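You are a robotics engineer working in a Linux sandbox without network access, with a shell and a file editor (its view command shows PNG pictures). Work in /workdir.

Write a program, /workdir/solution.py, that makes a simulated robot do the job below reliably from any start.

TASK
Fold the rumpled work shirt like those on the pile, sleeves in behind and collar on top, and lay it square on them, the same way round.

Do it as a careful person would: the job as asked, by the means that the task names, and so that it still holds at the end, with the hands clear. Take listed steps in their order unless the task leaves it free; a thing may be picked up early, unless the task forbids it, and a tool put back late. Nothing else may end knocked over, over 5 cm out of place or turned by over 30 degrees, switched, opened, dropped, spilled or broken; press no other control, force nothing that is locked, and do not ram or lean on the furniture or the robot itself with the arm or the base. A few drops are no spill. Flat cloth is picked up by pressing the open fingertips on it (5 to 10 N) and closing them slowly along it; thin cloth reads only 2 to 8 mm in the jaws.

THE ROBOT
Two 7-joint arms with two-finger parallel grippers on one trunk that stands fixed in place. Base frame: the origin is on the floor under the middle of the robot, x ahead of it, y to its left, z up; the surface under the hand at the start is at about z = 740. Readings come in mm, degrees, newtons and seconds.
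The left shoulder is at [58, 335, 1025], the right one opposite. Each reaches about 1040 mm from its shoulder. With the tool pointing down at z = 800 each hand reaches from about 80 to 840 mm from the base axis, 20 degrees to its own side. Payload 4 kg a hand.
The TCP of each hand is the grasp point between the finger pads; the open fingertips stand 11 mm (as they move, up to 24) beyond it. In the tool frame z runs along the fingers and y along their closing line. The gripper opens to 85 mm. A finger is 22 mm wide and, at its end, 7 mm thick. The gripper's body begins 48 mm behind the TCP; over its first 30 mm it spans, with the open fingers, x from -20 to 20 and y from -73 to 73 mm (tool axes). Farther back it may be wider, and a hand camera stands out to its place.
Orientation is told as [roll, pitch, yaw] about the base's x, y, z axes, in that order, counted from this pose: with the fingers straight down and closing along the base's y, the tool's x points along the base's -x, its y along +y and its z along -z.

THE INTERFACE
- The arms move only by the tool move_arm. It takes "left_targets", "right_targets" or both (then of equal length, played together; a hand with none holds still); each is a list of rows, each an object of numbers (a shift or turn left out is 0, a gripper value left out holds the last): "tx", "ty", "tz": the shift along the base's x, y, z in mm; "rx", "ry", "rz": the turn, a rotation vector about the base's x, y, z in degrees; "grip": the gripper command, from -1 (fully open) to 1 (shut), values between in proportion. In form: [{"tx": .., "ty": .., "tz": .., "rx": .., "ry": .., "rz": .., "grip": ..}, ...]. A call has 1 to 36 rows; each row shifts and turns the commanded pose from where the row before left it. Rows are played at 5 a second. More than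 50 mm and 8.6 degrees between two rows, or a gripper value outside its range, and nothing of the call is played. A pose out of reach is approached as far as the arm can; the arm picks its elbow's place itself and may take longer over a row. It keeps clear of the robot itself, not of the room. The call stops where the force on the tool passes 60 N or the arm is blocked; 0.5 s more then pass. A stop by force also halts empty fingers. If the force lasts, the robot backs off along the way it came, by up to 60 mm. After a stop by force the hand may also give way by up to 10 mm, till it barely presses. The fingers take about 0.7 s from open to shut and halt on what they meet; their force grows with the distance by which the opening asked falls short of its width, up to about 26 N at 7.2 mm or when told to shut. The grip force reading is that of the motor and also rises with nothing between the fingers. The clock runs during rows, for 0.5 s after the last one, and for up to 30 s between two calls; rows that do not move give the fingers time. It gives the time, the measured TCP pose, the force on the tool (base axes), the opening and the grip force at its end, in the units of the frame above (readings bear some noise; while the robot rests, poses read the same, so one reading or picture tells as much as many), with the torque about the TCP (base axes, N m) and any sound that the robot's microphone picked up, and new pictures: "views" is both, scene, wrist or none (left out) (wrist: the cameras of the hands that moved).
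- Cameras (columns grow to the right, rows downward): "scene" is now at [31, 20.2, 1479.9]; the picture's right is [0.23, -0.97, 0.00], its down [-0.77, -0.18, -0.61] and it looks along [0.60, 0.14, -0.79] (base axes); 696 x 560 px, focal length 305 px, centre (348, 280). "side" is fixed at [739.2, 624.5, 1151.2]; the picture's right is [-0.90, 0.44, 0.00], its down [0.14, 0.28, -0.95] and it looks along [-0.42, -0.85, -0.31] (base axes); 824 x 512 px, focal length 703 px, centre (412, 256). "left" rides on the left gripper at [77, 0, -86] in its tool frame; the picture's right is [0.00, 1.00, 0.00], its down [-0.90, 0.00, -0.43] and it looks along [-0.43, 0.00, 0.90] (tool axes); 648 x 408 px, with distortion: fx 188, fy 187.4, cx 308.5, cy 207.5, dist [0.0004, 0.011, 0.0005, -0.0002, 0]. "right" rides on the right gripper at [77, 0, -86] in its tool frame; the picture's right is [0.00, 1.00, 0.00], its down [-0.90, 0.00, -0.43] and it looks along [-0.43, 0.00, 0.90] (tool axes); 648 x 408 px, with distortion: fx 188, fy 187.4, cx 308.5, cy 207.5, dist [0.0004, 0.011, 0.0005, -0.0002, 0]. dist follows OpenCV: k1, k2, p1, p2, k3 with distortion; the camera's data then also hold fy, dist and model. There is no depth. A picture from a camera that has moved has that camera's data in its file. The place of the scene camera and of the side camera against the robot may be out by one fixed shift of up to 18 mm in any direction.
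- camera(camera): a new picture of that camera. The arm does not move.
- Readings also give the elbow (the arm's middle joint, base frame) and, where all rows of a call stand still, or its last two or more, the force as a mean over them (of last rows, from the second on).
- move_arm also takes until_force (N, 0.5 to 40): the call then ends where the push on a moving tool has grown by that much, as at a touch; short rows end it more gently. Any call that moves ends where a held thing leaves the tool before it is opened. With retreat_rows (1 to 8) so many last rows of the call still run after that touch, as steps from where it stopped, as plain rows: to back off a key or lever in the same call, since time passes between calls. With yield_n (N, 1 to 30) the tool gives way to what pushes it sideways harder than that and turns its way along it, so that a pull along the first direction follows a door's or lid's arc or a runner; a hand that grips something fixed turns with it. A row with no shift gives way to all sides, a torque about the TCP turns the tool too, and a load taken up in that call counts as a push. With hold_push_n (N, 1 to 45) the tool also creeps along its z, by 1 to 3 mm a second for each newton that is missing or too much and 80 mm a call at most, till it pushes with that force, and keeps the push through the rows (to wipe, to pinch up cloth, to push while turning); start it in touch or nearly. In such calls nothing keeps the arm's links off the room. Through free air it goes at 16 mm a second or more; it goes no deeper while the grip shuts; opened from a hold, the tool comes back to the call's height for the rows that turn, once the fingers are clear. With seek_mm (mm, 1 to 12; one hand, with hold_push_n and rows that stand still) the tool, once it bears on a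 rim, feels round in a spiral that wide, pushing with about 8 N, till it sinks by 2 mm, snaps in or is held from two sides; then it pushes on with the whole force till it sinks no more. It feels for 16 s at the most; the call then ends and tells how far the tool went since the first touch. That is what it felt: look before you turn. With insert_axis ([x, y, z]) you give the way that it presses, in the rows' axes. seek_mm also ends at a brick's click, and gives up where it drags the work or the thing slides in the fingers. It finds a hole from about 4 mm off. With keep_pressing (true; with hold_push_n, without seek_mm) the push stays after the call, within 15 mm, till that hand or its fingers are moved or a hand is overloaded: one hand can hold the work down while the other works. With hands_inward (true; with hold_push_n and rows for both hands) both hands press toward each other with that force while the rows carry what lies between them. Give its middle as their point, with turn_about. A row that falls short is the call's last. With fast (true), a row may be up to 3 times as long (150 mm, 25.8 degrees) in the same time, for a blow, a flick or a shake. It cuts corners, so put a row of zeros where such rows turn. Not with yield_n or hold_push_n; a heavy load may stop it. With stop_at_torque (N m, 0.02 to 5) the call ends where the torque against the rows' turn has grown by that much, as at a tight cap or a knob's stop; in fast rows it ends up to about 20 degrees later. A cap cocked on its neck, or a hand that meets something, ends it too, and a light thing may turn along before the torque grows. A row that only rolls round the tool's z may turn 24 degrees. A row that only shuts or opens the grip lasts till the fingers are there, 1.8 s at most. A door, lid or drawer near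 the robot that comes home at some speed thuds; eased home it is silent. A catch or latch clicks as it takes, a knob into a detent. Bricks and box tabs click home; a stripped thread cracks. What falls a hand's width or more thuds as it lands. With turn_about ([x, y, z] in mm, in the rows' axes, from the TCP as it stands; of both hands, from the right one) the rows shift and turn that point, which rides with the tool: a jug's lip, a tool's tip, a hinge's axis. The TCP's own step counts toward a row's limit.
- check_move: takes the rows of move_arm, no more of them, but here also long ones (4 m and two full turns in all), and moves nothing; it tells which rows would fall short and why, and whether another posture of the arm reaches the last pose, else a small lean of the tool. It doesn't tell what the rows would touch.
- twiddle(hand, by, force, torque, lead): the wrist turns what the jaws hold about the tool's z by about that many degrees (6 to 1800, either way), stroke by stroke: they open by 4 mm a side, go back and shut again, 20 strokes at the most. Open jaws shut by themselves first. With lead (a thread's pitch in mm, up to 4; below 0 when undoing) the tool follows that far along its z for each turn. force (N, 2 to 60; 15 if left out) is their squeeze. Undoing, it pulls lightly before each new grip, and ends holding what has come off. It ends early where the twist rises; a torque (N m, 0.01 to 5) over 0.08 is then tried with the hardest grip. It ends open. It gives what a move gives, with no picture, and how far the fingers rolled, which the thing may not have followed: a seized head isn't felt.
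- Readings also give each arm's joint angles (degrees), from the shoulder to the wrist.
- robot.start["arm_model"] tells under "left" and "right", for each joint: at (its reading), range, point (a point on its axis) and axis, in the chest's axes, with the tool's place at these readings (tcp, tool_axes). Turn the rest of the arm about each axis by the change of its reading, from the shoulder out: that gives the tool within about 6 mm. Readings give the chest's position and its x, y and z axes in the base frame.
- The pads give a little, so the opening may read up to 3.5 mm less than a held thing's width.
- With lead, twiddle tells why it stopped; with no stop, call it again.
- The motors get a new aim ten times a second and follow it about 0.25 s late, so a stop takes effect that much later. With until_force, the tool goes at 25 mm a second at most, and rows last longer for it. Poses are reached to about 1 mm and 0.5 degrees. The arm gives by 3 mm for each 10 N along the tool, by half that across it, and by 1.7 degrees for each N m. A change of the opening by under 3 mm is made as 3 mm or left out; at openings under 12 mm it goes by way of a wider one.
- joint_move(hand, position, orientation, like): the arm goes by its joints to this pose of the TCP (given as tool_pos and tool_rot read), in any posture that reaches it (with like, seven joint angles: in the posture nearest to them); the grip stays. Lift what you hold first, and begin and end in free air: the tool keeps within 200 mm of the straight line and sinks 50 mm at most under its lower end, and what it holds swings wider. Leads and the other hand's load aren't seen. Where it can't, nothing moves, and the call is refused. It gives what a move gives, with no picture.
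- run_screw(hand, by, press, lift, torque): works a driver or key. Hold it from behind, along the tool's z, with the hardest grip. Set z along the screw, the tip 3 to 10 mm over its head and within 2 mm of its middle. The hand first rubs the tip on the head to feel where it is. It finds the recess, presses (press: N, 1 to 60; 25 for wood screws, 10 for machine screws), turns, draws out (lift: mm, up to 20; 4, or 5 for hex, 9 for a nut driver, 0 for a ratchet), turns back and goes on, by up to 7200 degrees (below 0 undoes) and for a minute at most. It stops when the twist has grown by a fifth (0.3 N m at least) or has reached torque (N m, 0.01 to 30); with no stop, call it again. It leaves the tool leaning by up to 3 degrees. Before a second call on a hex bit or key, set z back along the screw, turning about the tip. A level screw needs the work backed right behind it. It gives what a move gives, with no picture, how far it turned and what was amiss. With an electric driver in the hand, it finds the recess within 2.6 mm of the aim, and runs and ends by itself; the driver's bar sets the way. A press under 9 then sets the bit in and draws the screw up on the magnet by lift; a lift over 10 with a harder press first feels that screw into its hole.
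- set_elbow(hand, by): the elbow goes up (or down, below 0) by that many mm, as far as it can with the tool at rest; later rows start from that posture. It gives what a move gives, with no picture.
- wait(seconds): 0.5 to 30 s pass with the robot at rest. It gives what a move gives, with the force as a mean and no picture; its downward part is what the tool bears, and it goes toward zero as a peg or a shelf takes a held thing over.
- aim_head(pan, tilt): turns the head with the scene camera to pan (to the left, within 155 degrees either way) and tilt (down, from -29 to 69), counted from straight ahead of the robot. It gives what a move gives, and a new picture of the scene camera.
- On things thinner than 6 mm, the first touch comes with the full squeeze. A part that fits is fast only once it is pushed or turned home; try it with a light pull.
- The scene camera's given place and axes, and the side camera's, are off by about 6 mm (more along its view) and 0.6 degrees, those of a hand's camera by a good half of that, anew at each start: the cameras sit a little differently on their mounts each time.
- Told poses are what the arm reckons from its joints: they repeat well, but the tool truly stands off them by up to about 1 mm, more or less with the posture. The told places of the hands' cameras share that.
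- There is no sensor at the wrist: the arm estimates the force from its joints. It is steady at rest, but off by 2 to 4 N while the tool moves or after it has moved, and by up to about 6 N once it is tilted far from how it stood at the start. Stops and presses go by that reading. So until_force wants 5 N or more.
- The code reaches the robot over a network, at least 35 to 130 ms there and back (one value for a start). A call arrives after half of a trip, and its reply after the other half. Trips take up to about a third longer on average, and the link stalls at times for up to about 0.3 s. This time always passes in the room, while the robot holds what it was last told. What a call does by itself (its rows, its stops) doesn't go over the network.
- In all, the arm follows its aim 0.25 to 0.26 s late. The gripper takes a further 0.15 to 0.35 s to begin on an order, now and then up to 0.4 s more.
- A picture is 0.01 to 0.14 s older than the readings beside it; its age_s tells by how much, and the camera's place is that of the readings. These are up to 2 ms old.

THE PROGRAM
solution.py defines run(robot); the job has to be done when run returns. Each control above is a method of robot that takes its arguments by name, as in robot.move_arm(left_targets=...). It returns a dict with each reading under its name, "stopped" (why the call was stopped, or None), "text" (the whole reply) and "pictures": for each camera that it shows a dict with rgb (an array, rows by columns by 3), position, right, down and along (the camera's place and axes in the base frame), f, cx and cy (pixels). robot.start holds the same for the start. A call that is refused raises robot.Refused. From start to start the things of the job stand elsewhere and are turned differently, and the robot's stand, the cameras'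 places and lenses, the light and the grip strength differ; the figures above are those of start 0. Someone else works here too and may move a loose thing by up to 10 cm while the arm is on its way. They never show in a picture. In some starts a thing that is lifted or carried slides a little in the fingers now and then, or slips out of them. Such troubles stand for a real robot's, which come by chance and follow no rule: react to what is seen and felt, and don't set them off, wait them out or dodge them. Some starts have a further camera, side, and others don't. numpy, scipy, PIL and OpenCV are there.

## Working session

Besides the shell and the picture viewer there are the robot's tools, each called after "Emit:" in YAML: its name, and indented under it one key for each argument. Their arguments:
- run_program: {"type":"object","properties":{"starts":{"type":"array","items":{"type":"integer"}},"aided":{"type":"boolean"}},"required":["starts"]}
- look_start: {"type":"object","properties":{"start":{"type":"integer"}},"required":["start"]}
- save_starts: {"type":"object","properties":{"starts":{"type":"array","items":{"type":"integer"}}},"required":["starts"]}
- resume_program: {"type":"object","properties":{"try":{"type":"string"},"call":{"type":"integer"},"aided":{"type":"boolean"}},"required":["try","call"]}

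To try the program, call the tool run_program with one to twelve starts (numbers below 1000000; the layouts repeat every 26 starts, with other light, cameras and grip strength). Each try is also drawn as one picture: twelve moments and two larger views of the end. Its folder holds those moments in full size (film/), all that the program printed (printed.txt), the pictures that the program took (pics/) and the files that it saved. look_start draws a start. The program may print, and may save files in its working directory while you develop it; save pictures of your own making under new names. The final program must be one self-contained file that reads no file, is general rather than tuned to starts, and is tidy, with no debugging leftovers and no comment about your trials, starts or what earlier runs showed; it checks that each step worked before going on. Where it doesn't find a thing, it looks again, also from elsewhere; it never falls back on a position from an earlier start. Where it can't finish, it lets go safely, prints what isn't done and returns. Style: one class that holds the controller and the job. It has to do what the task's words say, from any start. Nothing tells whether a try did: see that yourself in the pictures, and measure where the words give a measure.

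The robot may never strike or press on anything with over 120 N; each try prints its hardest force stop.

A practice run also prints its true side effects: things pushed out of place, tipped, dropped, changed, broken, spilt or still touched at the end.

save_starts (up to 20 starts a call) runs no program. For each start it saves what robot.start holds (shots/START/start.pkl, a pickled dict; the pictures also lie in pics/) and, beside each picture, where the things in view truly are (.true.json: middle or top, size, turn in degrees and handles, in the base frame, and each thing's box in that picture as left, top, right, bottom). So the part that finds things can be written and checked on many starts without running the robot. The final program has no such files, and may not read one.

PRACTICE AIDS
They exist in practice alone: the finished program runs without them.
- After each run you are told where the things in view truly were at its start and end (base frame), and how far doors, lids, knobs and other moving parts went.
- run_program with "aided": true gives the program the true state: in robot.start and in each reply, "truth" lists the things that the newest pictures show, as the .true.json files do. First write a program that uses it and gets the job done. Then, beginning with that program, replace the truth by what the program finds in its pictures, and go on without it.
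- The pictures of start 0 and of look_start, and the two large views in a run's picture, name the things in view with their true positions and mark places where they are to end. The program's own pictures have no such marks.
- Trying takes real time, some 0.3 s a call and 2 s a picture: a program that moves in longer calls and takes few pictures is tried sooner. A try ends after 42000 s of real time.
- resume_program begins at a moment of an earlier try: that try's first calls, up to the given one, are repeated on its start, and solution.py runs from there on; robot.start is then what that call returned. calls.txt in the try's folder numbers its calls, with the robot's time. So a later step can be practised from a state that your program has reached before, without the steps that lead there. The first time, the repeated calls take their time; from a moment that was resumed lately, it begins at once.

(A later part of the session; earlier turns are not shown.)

```bash
cd /workdir; sed -n 420,800p src/base.py
```

```text
                                for shift, turn, _ in changes.values()))
            stages += [number] * count
            for hand, (shift, turn, grip) in changes.items():
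                row = dict(zip(("tx", "ty", "tz", "rx", "ry", "rz"), (np.append(shift, turn) / count).tolist()))
                steps[hand] += [row if grip is None else dict(row, grip=grip)] * count
        for first in range(0, len(stages), 36):
            reply = self.call("move_arm", fast=fast, views=views if first + 36 >= len(stages) else "none",
                              **{hand + "_targets": rows[first:first + 36] for hand, rows in steps.items()})
            slip = re.search(r"row (\d+).*left the tool", reply["stopped"] or "")
            if slip and resumed < 3 and self.hold() >= ONE_LAYER:
                number = stages[min(first + int(slip.group(1)), len(stages)) - 1]
                return self.play({hand: way[number:] for hand, way in poses.items()}, fast, views, resumed + 1)
            if slip:
                raise Slip("the cloth slipped out of the fingers")
            if reply["stopped"]:
                raise Setback(f"the arms were stopped ({reply['stopped']})")
        for hand in poses:
            if np.linalg.norm(np.array(self.state[hand + "_tool_pos"]) - last[hand][0]) > 25:
                raise Setback(f"the {hand} hand fell short")
        return reply

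    def glide(self, ways, step=46.0, ease=2, yaws=None, straighten=False, views="none"):
        """Move the fingertips together along polylines, starting and ending gently."""
        lines = {hand: np.vstack([self.tip(hand), way]) for hand, way in ways.items()}
        turns = {hand: (yaws or {}).get(hand, self.yaw[hand]) - self.yaw[hand] for hand in ways}
        legs = np.max([np.linalg.norm(np.diff(line, axis=0), axis=1) for line in lines.values()], axis=0)
        marks = np.append(0, np.cumsum(legs + 1e-6))
        count = ease + 1 + int(max(marks[-1] / step, max(map(abs, turns.values())) / (step / 7)))
        pace = np.minimum(ease + 1, np.minimum(np.arange(1, count + 1), np.arange(count, 0, -1)))
        poses = {}
        for hand, line in lines.items():
            poses[hand] = []
            for done in np.cumsum(pace) / pace.sum():
                tip = np.array([np.interp(done * marks[-1], marks, line[:, axis]) for axis in range(3)])
                duck = self.duck[hand] * (1 - done * straighten)
                poses[hand].append((tip, attitude(hand, tip, self.yaw[hand] + done * turns[hand], duck), None))
            self.yaw[hand] += turns[hand]
            self.duck[hand] = duck
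        return self.play(poses, fast=step > 48, views=views)

    def home(self, hands=HANDS):
        for hand in hands:
            side = np.sign(SHOULDER[hand][1])
            self.call("joint_move", hand=hand, position=[480, 290 * side, 1100], orientation=[0, 0, 180],
                      like=[6, 20, 0, 75, 0, 85, -6 * side])
            self.yaw[hand], self.duck[hand] = 180.0, 0.0

    def park(self, hand, y):
        """Take an idle hand at least as far to its own side as `y`."""
        tip = self.tip(hand)
        if (y - tip[1]) * SHOULDER[hand][1] > 0:
            self.glide({hand: [[440, y, 1075]]}, step=90, ease=1, yaws={hand: 180.0})

    def raise_elbows(self, hands=HANDS):
        """Turning the wrists makes the elbows wander; put them back on top."""
        for hand in hands:
            if abs(self.swivel(hand)) > 9:
                self.call("set_elbow", hand=hand, by=300)

    # ---- seeing ----

    def scan(self, columns):
        """Hand-camera pictures of the table's whole depth; `columns` gives the y of each hand that looks."""
        rows = [(self.edge + 150, 0.0), (min(self.edge + 420, 640.0), max(0.0, (self.edge - 200) / 9))]
        if np.mean([self.tip(hand)[0] for hand in columns]) > self.edge + 300:
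            rows.reverse()
        pictures = []
        for x, lean in rows:
            poses = {}
            for hand, y in columns.items():
                tip = np.array([x + 5 * lean, y, 1075.0])
                upright = attitude(hand, tip, 180.0)
                tilted = leaning((1, 0), lean) * Rotation.from_euler("z", 180, degrees=True)
                poses[hand] = [(tip, tilted if lean and (least_lean(hand, tip, (1, 0)) or 0) < lean else upright, -1.0)]
                self.yaw[hand] = 180.0
            reply = self.play(poses, fast=True, views="wrist")
            pictures += [reply["pictures"][hand] for hand in columns]
        self.raise_elbows()
        return pictures

    def find_workspace(self):
        """Find the table's edge, the pile, and the free stretch of table between it and the other things."""
        for columns in ({"left": 290, "right": -290}, {"left": 450, "right": -150}):
            pictures = self.scan(columns)
            blue = top_view(pictures, PILE_TOP - 7)[1]
            fits = [self.fit_pile(outline) for outline in outlines(blue > BLUE, 50000)]
            if fits and min(cost for _, cost in fits) < 14:
                break
        else:
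            raise Setback("the pile was not found")
        self.pile = min(fits, key=lambda fit: fit[1])[0]
        colours, blue = top_view(pictures, TABLE + 4)
        rows, columns = (MAP_X[:, 0] < 430) & (MAP_X[:, 0] > 170), np.abs(MAP_Y[0]) < 350
        band, bare = colours[rows][:, columns], (blue[rows][:20, columns] < 0.2).all(0)
        change = np.median(np.abs(band / (np.median(band[:20], axis=0) + 1) - 1).max(-1)[:, bare], axis=1)
        self.edge = float(MAP_X[rows, 0][np.argmax(change > 0.22)]) if change.max() > 0.22 else 200.0
        grey = colours.mean(-1)
        other = (grey > 1.3 * cv2.medianBlur(np.minimum(grey, 255).astype(np.uint8), 91)) | (blue < -0.35)
        other &= (MAP_X > self.edge + 30) & (MAP_X < self.edge + 450) & (cv2.erode(grey, np.ones((25, 25))) > 5)
        for outline in outlines(blue > 0.25, 15000):
            other &= ~region(outline, 25)
        self.locate_pile()
        right = self.pile_edge() + 8
        self.left_end = min([y for y in (o[:, 1].min() for o in outlines(other, 400)) if y > right + 300], default=right + 780)
        self.measure_room()

    def measure_room(self):
        left, right = self.left_end, self.pile_edge() + 8
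        self.room = left - right
        self.middle = float(np.clip(100, min(right + 380, (left + right) / 2), max(left - 380, (left + right) / 2)))

    def watch_pile(self, pictures):
        """Notice if someone has moved the pile."""
        near = region(place(self.pile, whole(FOLDED)), 150)
        for outline in outlines((top_view(pictures, PILE_TOP - 6)[1] > BLUE) & near, 70000):
            pose, cost = self.fit_pile(outline)
            self.note("watch", off=pose - self.pile, cost=cost)
            if cost < 6 and np.linalg.norm(pose[:2] - self.pile[:2]) > 35:
                self.pile = pose
                self.measure_room()

    def calibrate(self, hand, xy, height):
        """Find how far a hand's camera sees things off their place: look at the cloth at `xy` twice, half a turn apart."""
        target = np.append(xy, height)
        outward = unit((target - SHOULDER[hand])[:2])
        neutral = heading(outward) + 180
        for lean in range(0, 50, 5):
            tilt = leaning(outward, lean)
            needed = least_lean(hand, target + tilt.apply([0, 0, 330]) + np.append(20 * outward, 0), outward)
            if needed is not None and needed <= lean:
                break
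        self.glide({hand: [target + tilt.apply([0, 0, 330])]}, step=90, ease=1, yaws={hand: neutral})
        seen = []
        for yaw in (neutral - 90, neutral, neutral + 90, neutral):
            turn = tilt * Rotation.from_euler("z", yaw, degrees=True)
            tip = target + turn.apply([CAMERA_OUT * (yaw != neutral), 0, 330])
            reply = self.play({hand: [(tip, turn, -1.0)]}, fast=True, views="none" if yaw == neutral else "wrist")
            self.raise_elbows([hand])
            if yaw != neutral:
                near = np.hypot(MAP_X - xy[0], MAP_Y - xy[1]) < 260
                patches = outlines((top_view([reply["pictures"][hand]], height)[1] > BLUE) & near, 8000)
                seen += [(centre(patch), turn) for patch in patches[:1]]
        if len(seen) == 2 and np.linalg.norm(seen[0][0] - seen[1][0]) < 30:
            self.bias[hand] += seen[0][1].inv().apply(np.append(seen[0][0] - seen[1][0], 0) / 2) * [1, 1, 0]
        self.note("bias " + hand, bias=self.bias[hand], lean=lean)

    @staticmethod
    def fit_pile(outline):
        depth = depth_map(outline)
        return min((refine(depth, sample(whole(FOLDED)), (*outline.mean(0), angle), 30.0) for angle in (-20, 0, 20)),
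                   key=lambda fit: fit[1])

    def pile_edge(self):
        """The y of the pile's leftmost point."""
        return place(self.pile, whole(FOLDED))[:, 1].max()

    def view_pile(self, height):
        """The pile, with whatever cloth touches it, seen from straight above."""
        self.park("left", self.pile[1] + 560)
        for shift in (0, 100, -100):
            colours, blue = top_view(self.scan({"right": max(self.pile[1] + shift, -640.0)}), height)
            patches = outlines((blue > BLUE) & region(place(self.pile, whole(FOLDED)), 220), 50000)
            if patches:
                return View(colours, blue, min(patches, key=lambda patch: np.linalg.norm(centre(patch) - self.pile[:2])))
        raise Setback("the pile was not found again")

    def locate_pile(self):
        """Measure the bare pile; returns its view."""
        for _ in range(3):
            view, before = self.view_pile(PILE_TOP - 6), self.pile
            self.pile = self.fit_pile(view.outline)[0]
            if np.linalg.norm(self.pile[:2] - before[:2]) < 80:
                break
        return view

    def survey(self, height=4.0):
        """Look for the shirt on the free part of the table, then more widely."""
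        for spread in (210, 340):
            columns = {"left": min(self.middle + spread, 720.0), "right": self.middle - spread}
            pictures = self.scan(columns)
            self.watch_pile(pictures)
            view = self.shirt_in(*top_view(pictures, TABLE + height))
            if view:
                return view
        raise Setback("the shirt was not found")

    def shirt_in(self, colours, blue):
        """The view of the largest patch of cloth beside the pile, or None."""
        pile = np.vstack([place(self.pile, whole(FOLDED)) + shift for shift in ((0, 6), (30, -70), (-30, -70))])
        cloth = (blue > BLUE) & ~region(cv2.convexHull(np.float32(pile))[:, 0], 12) & (MAP_X > self.edge - 90)
        patches = outlines(cloth, 8000)
        return View(colours, blue, patches[0]) if patches else None

    # ---- handling cloth ----

    def pinch_pose(self, hand, xy, normal, give, floor=0.0, scoop=0.0, duck=0.0, hover=105.0):
        """Fingertip point, orientation, yaw and awkwardness of a pinch with both fingertips on the table."""
        options = []
        for closing in normal + np.linspace(-give, give, 9):
            outward = toward(closing + 90)
            radial = outward @ unit(xy - SHOULDER[hand][:2])
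            outward = outward * np.sign(radial + 1e-6)
            under_wrist = xy + WRIST_TO_TIPS * np.radians(scoop) * toward(closing)
            leans = [least_lean(hand, above(under_wrist, height), outward, duck) for height in (floor, floor + hover - 40)]
            if None not in leans and max(map(abs, leans)) < 56:
                lean, yaw = max(leans, key=abs), yaw_for(hand, xy, closing)
                turn = leaning(outward, lean) * leaning(toward(closing), -scoop) * Rotation.from_euler("z", yaw, degrees=True)
                tip = above(xy, floor + 9 * abs(np.sin(np.radians(lean))))
                options.append((tip, turn, yaw, (not duck) * abs(lean) + 0.15 * abs(closing - normal) + 80 * duck * (1 - abs(radial))))
        return min(options, key=lambda option: option[3], default=(None, None, None, np.inf))

    def approach(self, goals, width, height=105.0):
        """Turn the wrists where they are, then bring each hand to hover over its (fingertip point, orientation, yaw)."""
        ready, hover = {}, {}
        for hand, (tip, turn, self.yaw[hand]) in goals.items():
            ready[hand] = [(self.tip(hand), attitude(hand, self.tip(hand), self.yaw[hand]), opening(width))]
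            hover[hand] = [(tip + height * turn.apply(UP) + rise * UP, turn, None) for rise in (40, 0)]
        for poses in (ready, hover):
            self.play(poses, fast=True)
            self.raise_elbows(goals)

    def pinch(self, spots, width=44.0, floor=0.5, scoop=0.0, lift=30.0, descent=(105, 14, 5)):
        """Press the open fingertips on the cloth at each hand's spot, shut them, lift, and check the hold."""
        goals = {hand: self.pinch_pose(hand, *spot, floor, scoop, self.duck[hand], descent[0])[:3] for hand, spot in spots.items()}
        if any(tip is None for tip, _, _ in goals.values()):
            raise Setback("the cloth is out of reach")
        self.approach(goals, width, descent[0])
        grasp = {hand: [(tip + height * UP, turn, None) for height in descent[1:]]
                 + [(tip, turn, None), (tip, turn, 1.0), (tip + lift * UP, turn, None)] for hand, (tip, turn, _) in goals.items()}
        self.holding |= set(spots)
        self.play(grasp)
        self.check_hold()

    def pinch_layers(self, rims, width=50.0, floor=0.0):
        """Pinch a thick edge: the inner finger rests on top while the outer one slides along the table toward it."""
        stages, goals, count = {}, {}, int(width / 12)
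        for hand, (xy, normal, give) in rims.items():
            yaw = self.pinch_pose(hand, xy - width / 2 * toward(normal), normal, give, floor, 24.0, self.duck[hand])[2]
            if yaw is None:
                raise Setback("the cloth is out of reach")
            closing = normal + wrap(yaw + 90 - normal, 180)
            stages[hand] = []
            for gap, scoop in zip(np.linspace(width, 14, count), np.linspace(10, 24, count)):
                height = floor + (gap / 2 + 7) * np.sin(np.radians(scoop)) - retraction(gap)
                middle = xy - (width - gap / 2) * toward(closing)
                tip, turn, _, _ = self.pinch_pose(hand, middle, closing, 0.0, height, scoop, self.duck[hand])
                if tip is None:
                    raise Setback("the cloth is out of reach")
                stages[hand].append((tip, turn, opening(gap)))
            goals[hand] = (*stages[hand][0][:2], yaw)
        self.approach(goals, width)
        self.holding |= set(rims)
        self.play({hand: [(poses[0][0] + height * UP, poses[0][1], None) for height in (22, 9, 0)]
                   for hand, poses in stages.items()})
        self.play({hand: poses[1:] + [(*poses[-1][:2], 1.0)] for hand, poses in stages.items()})
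        self.check_hold()

    def take(self, view, choose, least=TWO_LAYERS, pinch=None, width=44.0, floor=0.5, **how):
        """Pinch the spots that `choose` finds in a view; after a poor hold, look again and open wider.

        Returns the places that are held and the view in which they were found.
        """
        for attempt in range(3):
            spots = choose(view)
            try:
                (pinch or self.pinch)(spots, width + 12 * (attempt > 0), min(floor, 2.0) if attempt else floor, **how)
                if self.hold() >= least or attempt == 2:
                    return {hand: spot[0] for hand, spot in spots.items()}, view
            except Slip:
                pass
            self.glide({hand: [above(self.tip(hand)[:2], 12)] for hand in spots}, ease=0)
            self.release({hand: 35 * toward(spot[1]) for hand, spot in spots.items()}, width=30)
            before, view = view, self.survey()
            if np.linalg.norm(centre(view.outline) - centre(before.outline)) > 30:
                raise Setback("the shirt was moved")
        raise Setback("the cloth could not be pinched")

    def hold(self):
        """The thinnest hold of the hands that should hold cloth."""
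        return min((self.state[hand + "_width"] for hand in self.holding), default=np.inf)

    def check_hold(self):
        if self.hold() < ONE_LAYER:
            raise Slip("a hand holds no cloth")

    def carry(self, ways, **options):
        self.glide(ways, **options)
        self.check_hold()

    def release(self, wipes, width=24.0, rise=0.0):
        """Open the fingers a little and stroke outward by each hand's shift, which lays the pinched end flat.

        Over other cloth the stroke has to rise, or it drags the end along.
        """
        poses = {}
        for hand, shift in wipes.items():
            tip, turn = self.tip(hand), self.orientation(hand)
            way = [tip + np.append(shift, rise) / 2, tip + np.append(shift, rise), tip + np.append(shift, 90)]
            poses[hand] = [(tip, turn, opening(width))] + [
                (p, attitude(hand, p, self.yaw[hand], self.duck[hand]), None) for p in way]
            self.duck[hand] = 0.0
        self.holding -= set(wipes)
        self.play(poses)

    def lay(self, ends, drop, turn=0.0, turn_back=None):
        """Hang the cloth from both hands, then let it down moving away from the robot till they are at `ends`.

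        With `turn_back`, each hand then comes back by so much, which folds the held side in.
        """
        far = np.mean([xy[0] for xy in ends.values()])
        travel = min(drop + 12, far - NEAREST_HANG)

        def way(*stations):
            return {hand: [above((far - travel + ahead, xy[1]) + ahead / travel * np.array([xy[0] - far, 0]), height)
                           for ahead, height in stations] for hand, xy in ends.items()}

        yaws = {hand: yaw_for(hand, ends[hand], self.yaw[hand] + 90) for hand in HANDS}
        yaws = {hand: self.yaw[hand] + np.clip(yaws[hand] + turn - self.yaw[hand], -60, 60) for hand in HANDS}
        self.carry(way((0, drop + 40)), step=85, ease=3, yaws=yaws)
        self.carry(way((15, travel - 20), (0.8 * travel, 0.22 * travel), (travel, 8 if turn_back is None else 16)), ease=1)
        if turn_back is None:
            self.release({"left": np.array([38.0, 15.0]), "right": np.array([38.0, -15.0])})
        else:
            self.fold_over(ends, {hand: ends[hand] - (back, 0) for hand, back in zip(HANDS, turn_back)})
            self.release({"left": np.array([-16.0, 8.0]), "right": np.array([-16.0, -8.0])})

    def put_down(self, hand):
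        """Let the shirt down from one hand on the free part of the table."""
        x, y = self.edge + 250, max(min(self.middle, 250.0), self.pile_edge() + 220)
        self.park(*(("right", y - 330) if hand == "left" else ("left", y + 330)))
        self.carry({hand: [above((x, y), 740)]}, step=80, ease=3, yaws={hand: 180.0}, straighten=True)
        self.carry({hand: [above((x, y + 50), 70)]}, step=60, ease=1)
        self.release({hand: np.array([0.0, 10.0])}, width=70)

    def let_go(self):
        """After a setback: put down what is still held up, and clear the hands."""
        held = [hand for hand in HANDS if hand in self.holding and self.state[hand + "_width"] >= ONE_LAYER
                and self.tip(hand)[2] > PILE_TOP + 60]
        self.holding = set(held[:1])
        for hand in HANDS:
            if hand not in self.holding:
                tip = self.tip(hand)
                self.play({hand: [(tip, self.orientation(hand), opening(50))]})
                if tip[2] < 950:
                    back = np.append(30 * unit(SHOULDER[hand][:2] - tip[:2]), 0)
                    self.glide({hand: [tip + 60 * UP, tip + back + 200 * UP]}, step=70, ease=0, straighten=True)
        for hand in held[:1]:
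            self.put_down(hand)
        self.home()

    # ---- spreading the shirt out ----

    def lay_by_diagonal(self, view, aim, floor):
        """Hang the shirt from the spot of its rim nearest to `aim`, take its lowest corner too, and lay it out.

        Returns the two places at which it was let go.
        """
        def choose(seen):
            rim = seen.outline[seen.outline[:, 0] > self.edge + 12]
            point = rim[np.linalg.norm(rim - aim, axis=1).argmin()]
            return seen.rim(point, give=55, inset=28) if heaped else seen.rim(point, give=40)

        heaped = floor > 1
        x, y = self.edge + 210, min(self.middle - 170, 170.0)
        if self.pinch_pose("left", *choose(view), floor, 8, hover=170)[0] is None:
            self.park("left", choose(view)[0][1] + 330)
            self.take(view, lambda seen: {"right": choose(seen)}, ONE_LAYER, floor=2.0, **HEAP_PINCH)
            self.put_down("right")
            return []
        self.park("right", min(y - 260, choose(view)[0][1] - 340))
        self.take(view, lambda seen: {"left": choose(seen)}, ONE_LAYER, floor=floor, **(HEAP_PINCH if heaped else {}))
        self.park("right", y - 260)
        self.carry({"left": [above((x, y), 860)]}, step=90, ease=3, yaws={"left": 180.0})
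        lookout = [x - 20, y - 200, 1030]
        self.carry({"left": [above((x, y + 10), 770), above((x, y + 380), 420)], "right": [self.tip("right"), lookout]},
                   step=60, ease=1, yaws={"right": 180.0})
        tail = self.pinch_tail(lookout)
        half = min(y + 780 - tail[1], 720.0, self.room - 70) / 2
        self.note("tail", y=y, tail=tail, half=half)
        far = min(self.edge + 530, 850.0)
        ends = {"left": np.array([far, self.middle + half - 10]), "right": np.array([far, self.middle - half - 10])}
```

```bash
cd /workdir; sed -n 800,1182p src/base.py; cat src/devbot.py dev/wrapper.py
```

```text
        ends = {"left": np.array([far, self.middle + half - 10]), "right": np.array([far, self.middle - half - 10])}
        self.lay(ends, 530)
        return list(ends.values())

    def pinch_tail(self, lookout):
        """Pinch with the right hand the end of the shirt that trails on the table from the left; returns its place."""
        for attempt in range(4):
            view = self.shirt_in(*top_view([self.call("camera", camera="right")["pictures"]["right"]], TABLE + 4))
            spot = view and view.rim(view.farthest([0, -1]), give=40, inset=13 + 6 * attempt)
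            if not spot or spot[0][1] > self.tip("left")[1] - 130:
                self.carry({"left": [self.tip("left") + [0, 90, -90]]}, ease=1)
                continue
            try:
                self.pinch({"right": spot}, min(44 + 14 * attempt, 72))
                return spot[0]
            except Slip:
                self.holding.discard("right")
                self.check_hold()
                self.play({"right": [(self.tip("right"), self.orientation("right"), -1.0)]})
                self.glide({"right": [lookout]}, step=90, ease=0, yaws={"right": 180.0})
        raise Setback("the lowest corner could not be pinched")

    def lay_by_side(self, view, pose, sign, lies_open, fold):
        """Take one side by its shoulder and hem corner, and lay the shirt along the table with that side farthest."""
        def choose(seen):
            return {"left": seen.rim(place(pose, SHOULDER_HOLD * [sign, 1]), give=30),
                    "right": seen.rim(seen.hem_corner(pose, sign), give=40)}

        held, _ = self.take(view, choose)
        between = held["left"] - held["right"]
        span = np.clip(np.linalg.norm(between) + 6, 562, 580) if lies_open else 550.0
        # Before the last fold, the whole of the near sleeve has to lie on the table.
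        far, hem = max(self.edge + (556 if fold else 512), 803.0), self.middle - 330
        ends = {"left": np.array([far, hem + span]), "right": np.array([far, hem])}
        self.note("lay", held=[unplace(pose, xy) for xy in held.values()], span=span, fold=fold, back=self.turn_back)
        self.lay(ends, SHIRT[:, 0].max() + SHOULDER_HOLD[0] - 10, wrap(90 - heading(between)) / 2, self.turn_back if fold else None)
        return list(ends.values())

    def open_pose(self, view):
        """The shirt's pose if its near half lies open with the collar to the left, else None; and its flaws, under 1 if flat."""
        points, normals = sample(whole(SHIRT))
        body = (points[:, 0] > -241) & (points[:, 0] < 110)
        guess = search(view.depth, view.outline, (points[body], normals[body]), np.zeros(2), range(66, 120, 6))[0]
        _, corners, neck, cost = view.frame(guess, 200)
        hem = corners[-1] + 238 * unit(corners[1] - corners[-1])
        pose = np.append(hem, heading(neck[:2] - hem))
        length, skew = np.linalg.norm(neck[:2] - pose[:2]), abs(wrap(neck[2] - pose[2]))
        slant = abs(wrap(heading(corners[-1] - corners[1]) - 90 - pose[2]))
        near, far = np.min([view.edges(pose, along) * (-1, 1) for along in (40, 200, 330)], axis=0)
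        creases = view.creases(pose, (-FOLD, 0), (30, 600))
        self.note("flat?", pose=pose, collar=cost, length=length, skew=skew, hem=slant, near=near, far=far, up=view.face_up(pose), creases=creases, excess=view.excess(pose, 1))
        if cost > 7 or not 590 < length < 690 or max(skew, slant) > 16 or near < 185 or far < 80:
            return None, np.inf
        return pose, max(cost / 6, abs(length - 650) / 30, skew / 9, slant / 8, (240 - near) / 25, creases / 0.055)

    def clear_side(self, view, ends):
        """A side that shows from its hem corner to its shoulder: whether the collar is to the left, sign and pose."""
        sides = []
        for sign in (1, -1):
            pose, cost = view.side(sign)
            expected = any(np.linalg.norm(place(pose, (240 * sign, 0)) - end) < 130 for end in ends)
            leftward = 20 < wrap(pose[2]) < 160
            self.note("side", sign=sign, pose=pose, cost=cost, expected=expected, up=view.face_up(pose))
            if cost < (13.5 if expected and leftward else 10):
                sides.append((cost, leftward, sign, pose))
        return min(sides, key=lambda side: side[0], default=(0, False, 0, None))[1:]

    def spread(self):
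        """Lay the shirt flat and face down along the table, its far side folded in; returns its view and pose."""
        ends, flips, misses, folded = [], 0, 0, False
        while True:
            view = self.survey()
            pose, flaws = self.open_pose(view)
            lies_open = pose is not None
            if lies_open and folded:
                excess = view.excess(pose, 1)
                self.turn_back += np.clip(excess, -25, 25)
                if max(flaws, np.abs(excess).max() / 20) < max(1, flips / 4):
                    return view, pose
            if self.lays >= MOST_LAYS:
                raise Setback("the shirt would not lie flat")
            self.lays += 1
            folded = lies_open and view.face_up(pose)
            leftward, sign, pose = (True, -1, pose) if lies_open else self.clear_side(view, ends)
            try:
                if leftward and misses < 2 and flips < (8 if lies_open else 3):
                    ends, flips = self.lay_by_side(view, pose, sign, lies_open, folded), flips + 1
                else:
                    if flips and ends:
                        aim = ends[0] + (60, 100)  # the far shoulder, as the other hem corner then hangs lowest
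                    elif sign and misses < 2:
                        aim = place(pose, (335 * sign, 545))
                    else:
                        aim = NEAR if ends else RIGHT if self.lays == 1 else LEFT
                    floor = 0.5 if ends else 7.0 if self.lays == 1 else 2.0
                    ends, flips, folded = self.lay_by_diagonal(view, aim, floor), 0, False
                misses = 0
            except Setback as setback:
                print(f"Spreading the shirt again: {setback}.")
                self.let_go()
                ends, misses, folded = [], misses + 1, False

    # ---- folding ----

    def check(self, faults):
        """Raise the first of the named faults that is present; the last attempt goes on regardless."""
        present = [name for name, found in faults.items() if found]
        if present and self.strict:
            raise Setback(present[0])
        return present

    def fold_over(self, spots, targets):
        """Swing the pinched shoulder and hem corner over in an arc from `spots` to `targets`."""
        ways = {}
        for hand, landing in zip(HANDS, (22, 14)):
            middle, radius = (spots[hand] + targets[hand]) / 2, (spots[hand] - targets[hand]) / 2
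            ways[hand] = [above(middle + radius * np.cos(angle), landing + 0.8 * np.linalg.norm(radius) * np.sin(angle))
                          for angle in np.radians([25, 50, 75, 105, 130, 155, 180])]
        self.carry(ways, step=38.0, ease=1)

    def fold_side(self, view, pose):
        """Fold the near side onto the back with its sleeve across it, making up in part for the far side's fold."""
        def choose(seen):
            out = np.clip(place(pose, (0, 545))[0] - self.edge - 18, 265, 338)
            return {"left": seen.rim(place(pose, (-out, np.interp(out, SHIRT[5:3:-1, 0], SHIRT[5:3:-1, 1]))), give=30),
                    "right": seen.rim(seen.hem_corner(pose, -1), give=40)}

        excess = np.clip(view.excess(pose, 1), -24, 24)
        held, seen = self.take(view, choose, lift=15)
        pose = seen.follow(view, pose, pose)
        spots = unplace(pose, list(held.values()))
        targets = np.column_stack([excess - self.turn_over - spots[:, 0], spots[:, 1] + (-2, 2)])
        self.fold_over(held, dict(zip(HANDS, place(pose, targets))))
        self.release({hand: place((0, 0, pose[2]), (wipe, 0)) for hand, wipe in (("left", 36), ("right", 46))})
        view = self.survey(7)
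        error = view.excess(pose, -1) + excess / 2
        self.turn_over -= np.clip(error, -25, 25)
        self.note("sides", held=spots, stops=targets[:, 0], pose=pose, error=error, edges=[view.edges(pose, a) for a in (40, 150, 300, 450, 570)], neck=unplace(pose, view.frame(pose)[2][:2]))
        widths = [np.ptp(view.edges(pose, along)) for along in range(300, 541, 40)]
        self.check({"the near side is not folded straight": np.abs(error).max() > 30,
                    "the sides are not folded straight": max(abs(np.mean(widths) - 272) / 26, np.ptp(widths) / 45) > 1})
        return view, pose

    def far_and_near(self, spots):
        """Share out two spots that lie one behind the other; the near hand ducks under the far one's arm."""
        spots = sorted(spots, key=lambda spot: -spot[0][0])
        far, near = min((HANDS, HANDS[::-1]), key=lambda hands: max(
            self.pinch_pose(hand, *spot, 3.0)[3] for hand, spot in zip(hands, spots)) + 8 * (hands[0] == "right"))
        self.duck[near] = 1.0
        return dict(zip((far, near), spots))

    def fold_hem(self, view, pose):
        """Roll the hem over onto the shoulders; returns the package's view and pose."""
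        def choose(seen):
            return self.far_and_near([(place(pose, (across, seen.ends(pose, across)[0] + 9)), pose[2] + 180, 60.0)
                                      for across in seen.edges(pose, 40) + (20, -20)])

        pose = view.frame(pose)[0]
        held, view = self.take(view, choose, width=52.0, floor=2.0, scoop=4, lift=20)
        pose, _, neck, _ = view.frame(pose)
        length, way = np.linalg.norm(neck[:2] - pose[:2]), toward(pose[2])
        drag = place(pose, (0, 620))[1] - max(300.0, self.pile_edge() + 375)
        if drag > 40:
            self.carry({hand: [above(xy + 8 * way, 70), above(xy + (12 - drag) * way, 70)] for hand, xy in held.items()}, ease=1)
            pose, held = np.append(pose[:2] - drag * way, pose[2]), {hand: xy - drag * way for hand, xy in held.items()}
        reach = 2 * (length + GROWTH - FOLDED_LENGTH) - 28
        stations = ((30, 75), (110, 85), (reach - 150, 85), (reach - 40, 56), (reach, 38))
        self.carry({hand: [above(xy + ahead * way, height) for ahead, height in stations] for hand, xy in held.items()}, ease=1)
        self.release({hand: 28 * way + 6 * unit(xy - sum(held.values()) / 2) for hand, xy in held.items()}, width=32, rise=28)
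        view = self.survey(12)
        pose = view.package(pose)
        self.check_package(view, pose)
        return view, pose

    def check_package(self, view, pose):
        edges = np.array([view.edges(pose, along) for along in range(30, 271, 10)])
        width, length = np.median(np.ptp(edges, axis=1)), view.length(pose)
        neck = view.frame(np.append(place(pose, (0, length - 670)), pose[2]))[2]
        self.note("package", pose=pose, edges=edges[::4], ends=[view.ends(pose, a) for a in (-115, -75, 0, 75, 115)], neck=unplace(pose, neck[:2]))
        print(f"The folded shirt measures {width:.0f} by {length:.0f} mm.")
        self.check({"the folded shirt is not of the pile's size": max(abs(width - 2 * FOLD), abs(length + GROWTH - FOLDED_LENGTH)) > TOLERANCE,
                    "something sticks out of the folded shirt": np.abs(edges).max() > width / 2 + 20,
                    "the collar is not in the middle": abs(unplace(pose, neck[:2])[0]) > TOLERANCE})

    # ---- stacking ----

    def slide_pile(self, target):
        """Push the pile sideways to the pose `target` with the right hand's spread fingertips, low on its side."""
        way = target[:2] - self.pile[:2]
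        across = place((0, 0, self.pile[2]), (1, 0))
        normal = heading(across * np.sign(way @ across))
        slant = np.clip(wrap(heading(way) - normal), -28, 28)
        push = toward(normal + slant)
        contact = self.pile[:2] - push * (FOLD + 9) / np.cos(np.radians(slant))
        distance = way @ push
        yaw = yaw_for("right", contact + way / 2, self.pile[2])

        def low(mark, height=0.0):
            xy, turned = contact + mark * push, (target[2] - self.pile[2]) * np.clip(2 * mark / distance, 0, 1)
            for skew in range(0, 50, 3):
                outward = toward(self.pile[2] + turned - 90 + skew)
                lean = least_lean("right", above(xy, 60 * (mark < 0)), outward)
                if lean is not None and lean < 30:
                    break
            else:
                raise Setback("the pile's side is out of reach")
            if way[1] < 0:
                lean = max(lean, 15.0) if lean > -1 else lean
            elif lean > 9:
                # Turn the hand so that neither fingertip stands higher than the lowest shirt.
                turned += max(0.0, skew - np.degrees(np.arcsin(0.14 / np.sin(np.radians(lean)))))
            turn = leaning(outward, lean) * Rotation.from_euler("z", yaw + turned, degrees=True)
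            return above(xy, height + 2.5 + np.abs(turn.as_matrix()[2, :2]) @ [11, 33] - retraction(52)), turn, opening(52)

        self.approach({"right": (*low(-45)[:2], yaw)}, 52)
        self.play({"right": [low(-45, 40), low(-45, 12), low(-45)]})
        self.note("down", plan=low(-45)[0], off=self.tip("right") - low(-45)[0])
        self.play({"right": [low(-35), low(-25)]})
        self.note("down", plan=low(-25)[0], off=self.tip("right") - low(-25)[0])
        if self.tip("right")[2] > low(-25)[0][2] + 5:
            raise Setback("the fingers did not get down beside the pile")
        marks = np.append([-15, -5, 5, 17], np.linspace(32, max(distance - 10, 32), 2 + int(distance / 26)))
        self.play({"right": [low(mark) for mark in marks[marks < distance]]
                   + [low(distance), low(distance - 15), low(distance - 40, 5), low(distance - 40, 150)]})
        self.yaw["right"] += target[2] - self.pile[2]
        self.pile = np.append(self.pile[:2] + distance * push, target[2])

    def square_pile(self):
        """Measure the pile, and push its top shirt back if a push has slid it along the one below."""
        for _ in range(3):
            left, right = self.locate_pile().edges(self.pile, 0)
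            self.note("pile width", edges=[left, right])
            if right - left < 2 * FOLD + 25:
                return
            self.pile[:2] = place(self.pile, (left + FOLD, 0))
            self.slide_pile(np.append(place(self.pile, (right - left - 2 * FOLD + 15, 0)), self.pile[2]))
        raise Setback("the pile is not square")

    def fetch_pile(self, view):
        """Slide the pile toward the folded shirt if the left hand could not otherwise reach over it."""
        self.locate_pile()
        for attempt in range(3):
            corners = place(self.pile, [(-115, 205), (-115, -180)]) - SHOULDER["left"][:2]
            wanted = max(-y - np.sqrt(max(reach ** 2 - x ** 2, 0)) for (x, y), reach in zip(corners, (930, 860)))
            distance = min(wanted, view.outline[:, 1].min() - self.pile_edge() - 70)
            if distance < (50 if attempt else 30):
                return
            if self.pile_home is None:
                self.pile_home = self.pile.copy()
            self.slide_pile(self.pile + [0, distance, 0])
            self.square_pile()
        raise Setback("the pile could not be brought within reach")

    def return_pile(self):
        """Push the pile back to where it stood."""
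        for attempt in range(4):
            if self.pile_home is None or abs(self.pile_home[1] - self.pile[1]) < 18:
                return
            if attempt < 3:
                before, pose = self.view_pile(PILE_TOP + 5), self.pile
                self.slide_pile(self.pile_home)
                self.pile = self.view_pile(PILE_TOP + 5).follow(before, pose, self.pile)
                self.note("returned", pose=self.pile, home=self.pile_home)
        raise Setback("the pile is not back in its place")

    def stack(self, view, pose):
        """Lift the package by its fold, turn it, and lay it on the pile collar first, toward the robot."""
        def choose(seen):
            self.duck["right"] = 1.6
            spots = zip(HANDS, seen.edges(pose, 45)[::-1] + (-32, 32))
            return {hand: (place(pose, (across, seen.ends(pose, across)[0] - 7)), pose[2] + 180, 20.0) for hand, across in spots}

        _, view = self.take(view, choose, ALL_LAYERS, self.pinch_layers, width=50.0, floor=0.0)
        pose = view.package(np.append(place(pose, (0, -40)), pose[2]))
        across, bites = (dict(zip(HANDS, values)) for values in unplace(pose, [self.tip(hand)[:2] for hand in HANDS]).T)
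        bite = np.mean(list(bites.values()))
        # The hand that holds nearer to the collar stays lower, so that the shirt hangs straight.
        lower = {hand: bites[hand] - bite for hand in HANDS}
        hang, lift = view.length(pose) - 45, PILE_TOP - TABLE
        last = 47 - (view.length(pose) + GROWTH) / 2
        self.note("stack", pose=pose, held=[unplace(pose, self.tip(hand)[:2]) for hand in HANDS], hang=hang)
        self.carry({hand: [above(place(pose, (across[hand], bite + ahead * hang)), rise * hang + 15 - lower[hand])
                           for ahead, rise in ((0, 0.1), (0.15, 0.5), (0.3, 0.9), (0.2, 1.15))] for hand in HANDS}, step=38)
        self.on_pile = True
        origin, start = place(pose, (0, bite + 0.2 * hang)), place(self.pile, (0, last + hang + 25))
        turn = wrap(self.pile[2] + 180 - pose[2])
        yaws = {}
        for hand in HANDS:
            neutral = heading(self.pile[:2] - SHOULDER[hand][:2]) + 180
            yaws[hand] = np.clip(self.yaw[hand] + turn, neutral - 115, neutral + 115)
        route = [(*(origin + (start - origin) * done), pose[2] + turn * done) for done in np.linspace(0.2, 1, 5)]
        self.carry({hand: [above(place(stop, (across[hand], 0)), hang + lift + 35 - lower[hand]) for stop in route]
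                    for hand in HANDS}, yaws=yaws, step=38, ease=5, straighten=True)
        stations = ((hang + 25, hang, 0), (hang - 25, hang - 40, 0), (90, 70, 0.3), (35, 30, 1), (0, 20, 1))
        self.carry({hand: [above(place(self.pile, (-across[hand], last + ahead + flat * lower[hand])),
                                 lift + height - (1 - flat) * lower[hand]) for ahead, height, flat in stations]
                    for hand in HANDS}, step=36)
        self.release({hand: place((0, 0, self.pile[2]), (0, -36)) for hand in HANDS}, width=40)

    def check_stack(self):
        """Check that the shirt lies on the pile, print up and within its edges; returns the faults."""
        view = self.view_pile(PILE_TOP + 10)
        overhang = (np.abs(unplace(self.pile, view.outline)).max(0) - (FOLD, FOLDED_LENGTH / 2)).max()
        lettering = unplace(self.pile, view.lettering())
        offset, slant = np.inf, np.inf
        if len(lettering) > 40:
            offset, slant = np.abs(lettering.mean(0) - PRINT).max(), np.degrees(np.arctan(np.polyfit(*lettering.T, 1)[0]))
        self.note("placed", edges=[view.edges(self.pile, a) for a in (-150, -75, 0, 60, 120)], ends=[view.ends(self.pile, a) for a in (-115, -75, 0, 75, 115)], print=lettering.mean(0) if len(lettering) else 0, slant=slant, creases=view.creases(self.pile, (-110, 110), (-150, 90)))
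        print(f"On the pile it overhangs by {overhang:.0f} mm, and its print is {offset:.0f} mm out of place.")
        return self.check({"the shirt overhangs the pile": overhang > TOLERANCE + 5,
                           "the shirt does not lie square on the pile": offset > TOLERANCE + 3 or abs(slant) > 15})

    def clear_pile(self):
        """Take the shirt off the pile if it touches it, and put it down on the free part of the table."""
        for angle in (130, -130, 20, 160, -30):
            beside = self.shirt_in(*top_view(self.scan({"left": self.middle + 210, "right": self.middle - 210}), TABLE + 4))
            if beside and beside.outline[:, 1].min() > self.pile_edge() + 35:
                self.on_pile = False
                return
            view = self.view_pile(PILE_TOP)
            spot = view.rim(view.farthest(toward(self.pile[2] + angle)), give=55, inset=24)
            raised = (np.abs(unplace(self.pile, spot[0])) < (FOLD + 40, FOLDED_LENGTH / 2 + 40)).all()
            try:
                self.pinch({"right": spot}, floor=2.0 + raised * (PILE_TOP - TABLE), lift=120, **HEAP_PINCH)
                self.put_down("right")
            except Setback:
                self.let_go()
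        raise Setback("the shirt could not be taken off the pile")

    # ---- the job ----

    def prepare(self):
        self.home()
        self.find_workspace()
        self.calibrate("right", self.pile[:2], PILE_TOP - 6)
        heap = centre(self.survey(30).outline)
        self.park("right", heap[1] - 450)
        self.calibrate("left", heap, TABLE + 30)

    def start_over(self):
        self.let_go()
        if self.on_pile:
            self.clear_pile()
        self.locate_pile()
        self.return_pile()
        self.measure_room()

    def fold_and_stack(self):
        """Returns what is amiss with the shirt on the pile."""
        view, pose = self.fold_hem(*self.fold_side(*self.spread()))
        self.fetch_pile(view)
        self.stack(view, pose)
        return self.check_stack()

    def run(self):
        troubles = (Setback, self.robot.Refused)
        undone, prepared = [], False
        for attempt in range(ATTEMPTS):
            self.strict = attempt < ATTEMPTS - 1 and self.lays < MOST_LAYS - 5
            try:
                if prepared:
                    self.start_over()
                else:
                    self.prepare()
                    prepared = True
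                undone = self.fold_and_stack()
                break
            except troubles as trouble:
                print(f"Attempt {attempt + 1} did not work out: {trouble}.")
                undone = [f"the shirt is not folded and stacked ({trouble})"]
        for step in (self.let_go, self.return_pile, self.home):
            try:
                step()
            except troubles as trouble:
                undone.append(str(trouble))
        print("Not done: " + "; ".join(undone) + "." if undone else "The shirt lies folded on the pile.")

    def note(self, what, **facts):
        pass


def run(robot):
    ShirtFolder(robot).run()
import sys,os,time,pickle,traceback; sys.path.insert(0,'/workdir/src')
import base
from base import *
def rnd(v):
    try: return np.round(np.array(v,float),3 if np.abs(np.array(v,float)).max()<1 else 1).tolist()
    except Exception: return v
class Quit(Exception): pass
class Dev(ShirtFolder):
    limit=6000
    def __init__(s,robot):
        super().__init__(robot); s.f=open('log.txt','a'); s.n=0; s.t0=time.time(); s.truth=robot.start.get('truth'); base.print=lambda *a:s.log('PRINT',*a)
    def log(s,*a): print(*a,file=s.f,flush=True)
    def note(s,what,**k): s.log('   >>',what,*[f'{a}={rnd(b)}' for a,b in k.items()])
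    def call(s,control,**k):
        if time.time()-s.t0>s.limit: s.log('QUIT'); raise Quit()
        r=super().call(control,**k); s.n+=1; st=s.state
        who=[x.name for x in traceback.extract_stack()[::-1]]; who=[w for w in who if w not in('play','glide','carry','call')][:2]
        rows=len(k.get('left_targets') or k.get('right_targets') or [])
        lean=lambda h:int(np.degrees(np.arccos(min(1,s.orientation(h).apply(UP)[2]))))
        s.log(f"#{s.n} [{st['t']:.1f}|{time.time()-s.t0:.0f}] {'<'.join(who)}({rows})",*[f"{h[0].upper()}{s.tip(h).round().astype(int).tolist()} w{st[h+'_width']} t{lean(h)} F{int(np.linalg.norm(st[h+'_wrist_force']))} j3,7:{int(st[h+'_joint angles'][2])},{int(st[h+'_joint angles'][6])}" for h in HANDS],r.get('stopped') or '',*[l[:200] for l in r.get('text','').split('\n') if 'reach' in l or 'sound' in l or 'CLOSE' in l])
        if r.get('truth') and r.get('pictures'): s.truth=r['truth']
        return r
    def dump(s,v):
        np.savez_compressed(f'view{s.n:03d}.npz',c=np.clip(v.colours,0,255).astype(np.uint8),b=v.blue.astype(np.float16),o=v.outline)
        pickle.dump({k:x for k,x in s.__dict__.items() if k in('edge','middle','axis','room','pile','yaw','pile_home','bias','lays')},open(f'state{s.n:03d}.pkl','wb'))
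        for t in s.truth or []:
            if 'rumpled' in t['name']: s.log('     T',np.array(t['own_corners']).astype(int).tolist(),'neck',np.array(t['neck']).astype(int).tolist(),t['lies_open'],t['top_z'])
    def carry(s,ways,**k):
        k.setdefault('views','scene'); return super().carry(ways,**k)
    def survey(s,*a):
        v=super().survey(*a); s.dump(v); return v
    def view_pile(s,*a):
        v=super().view_pile(*a); s.note('pile',pose=s.pile,true=[t['centre']+[t['yaw']+90] for t in s.truth or [] if 'folded' in t['name']])
        if s.on_pile: s.dump(v); s.true()
        return v
    def prepare(b):
        super().prepare(); b.note('ws',edge=b.edge,middle=b.middle,room=b.room)
        b.call('aim_head',pan=heading([550,b.middle-100]),tilt=42)
    def true(b):
        for t in b.truth or []:
            if 'rumpled' in t['name'] and any('folded' in q['name'] for q in b.truth):
                P=max([q for q in b.truth if 'folded' in q['name']],key=lambda q:q['centre'][2]); P=np.array(P['centre'][:2]+[P['yaw']+90])
                b.note('true',corners=unplace(P,np.array(t['corners'])[:,:2]),centre=unplace(P,t['centre'][:2]),neck=unplace(P,t['neck'][:2]),own=unplace(P,np.array(t['own_corners'])[:,:2]),top=t['top_z']-779)
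import sys; sys.path.insert(0,'/workdir/src')
from devbot import *
V={}
def job(b,v={}):
    b.__dict__.update(v)
    try: b.run()
    except Quit: pass
def run(robot):
    job(Dev(robot))
```

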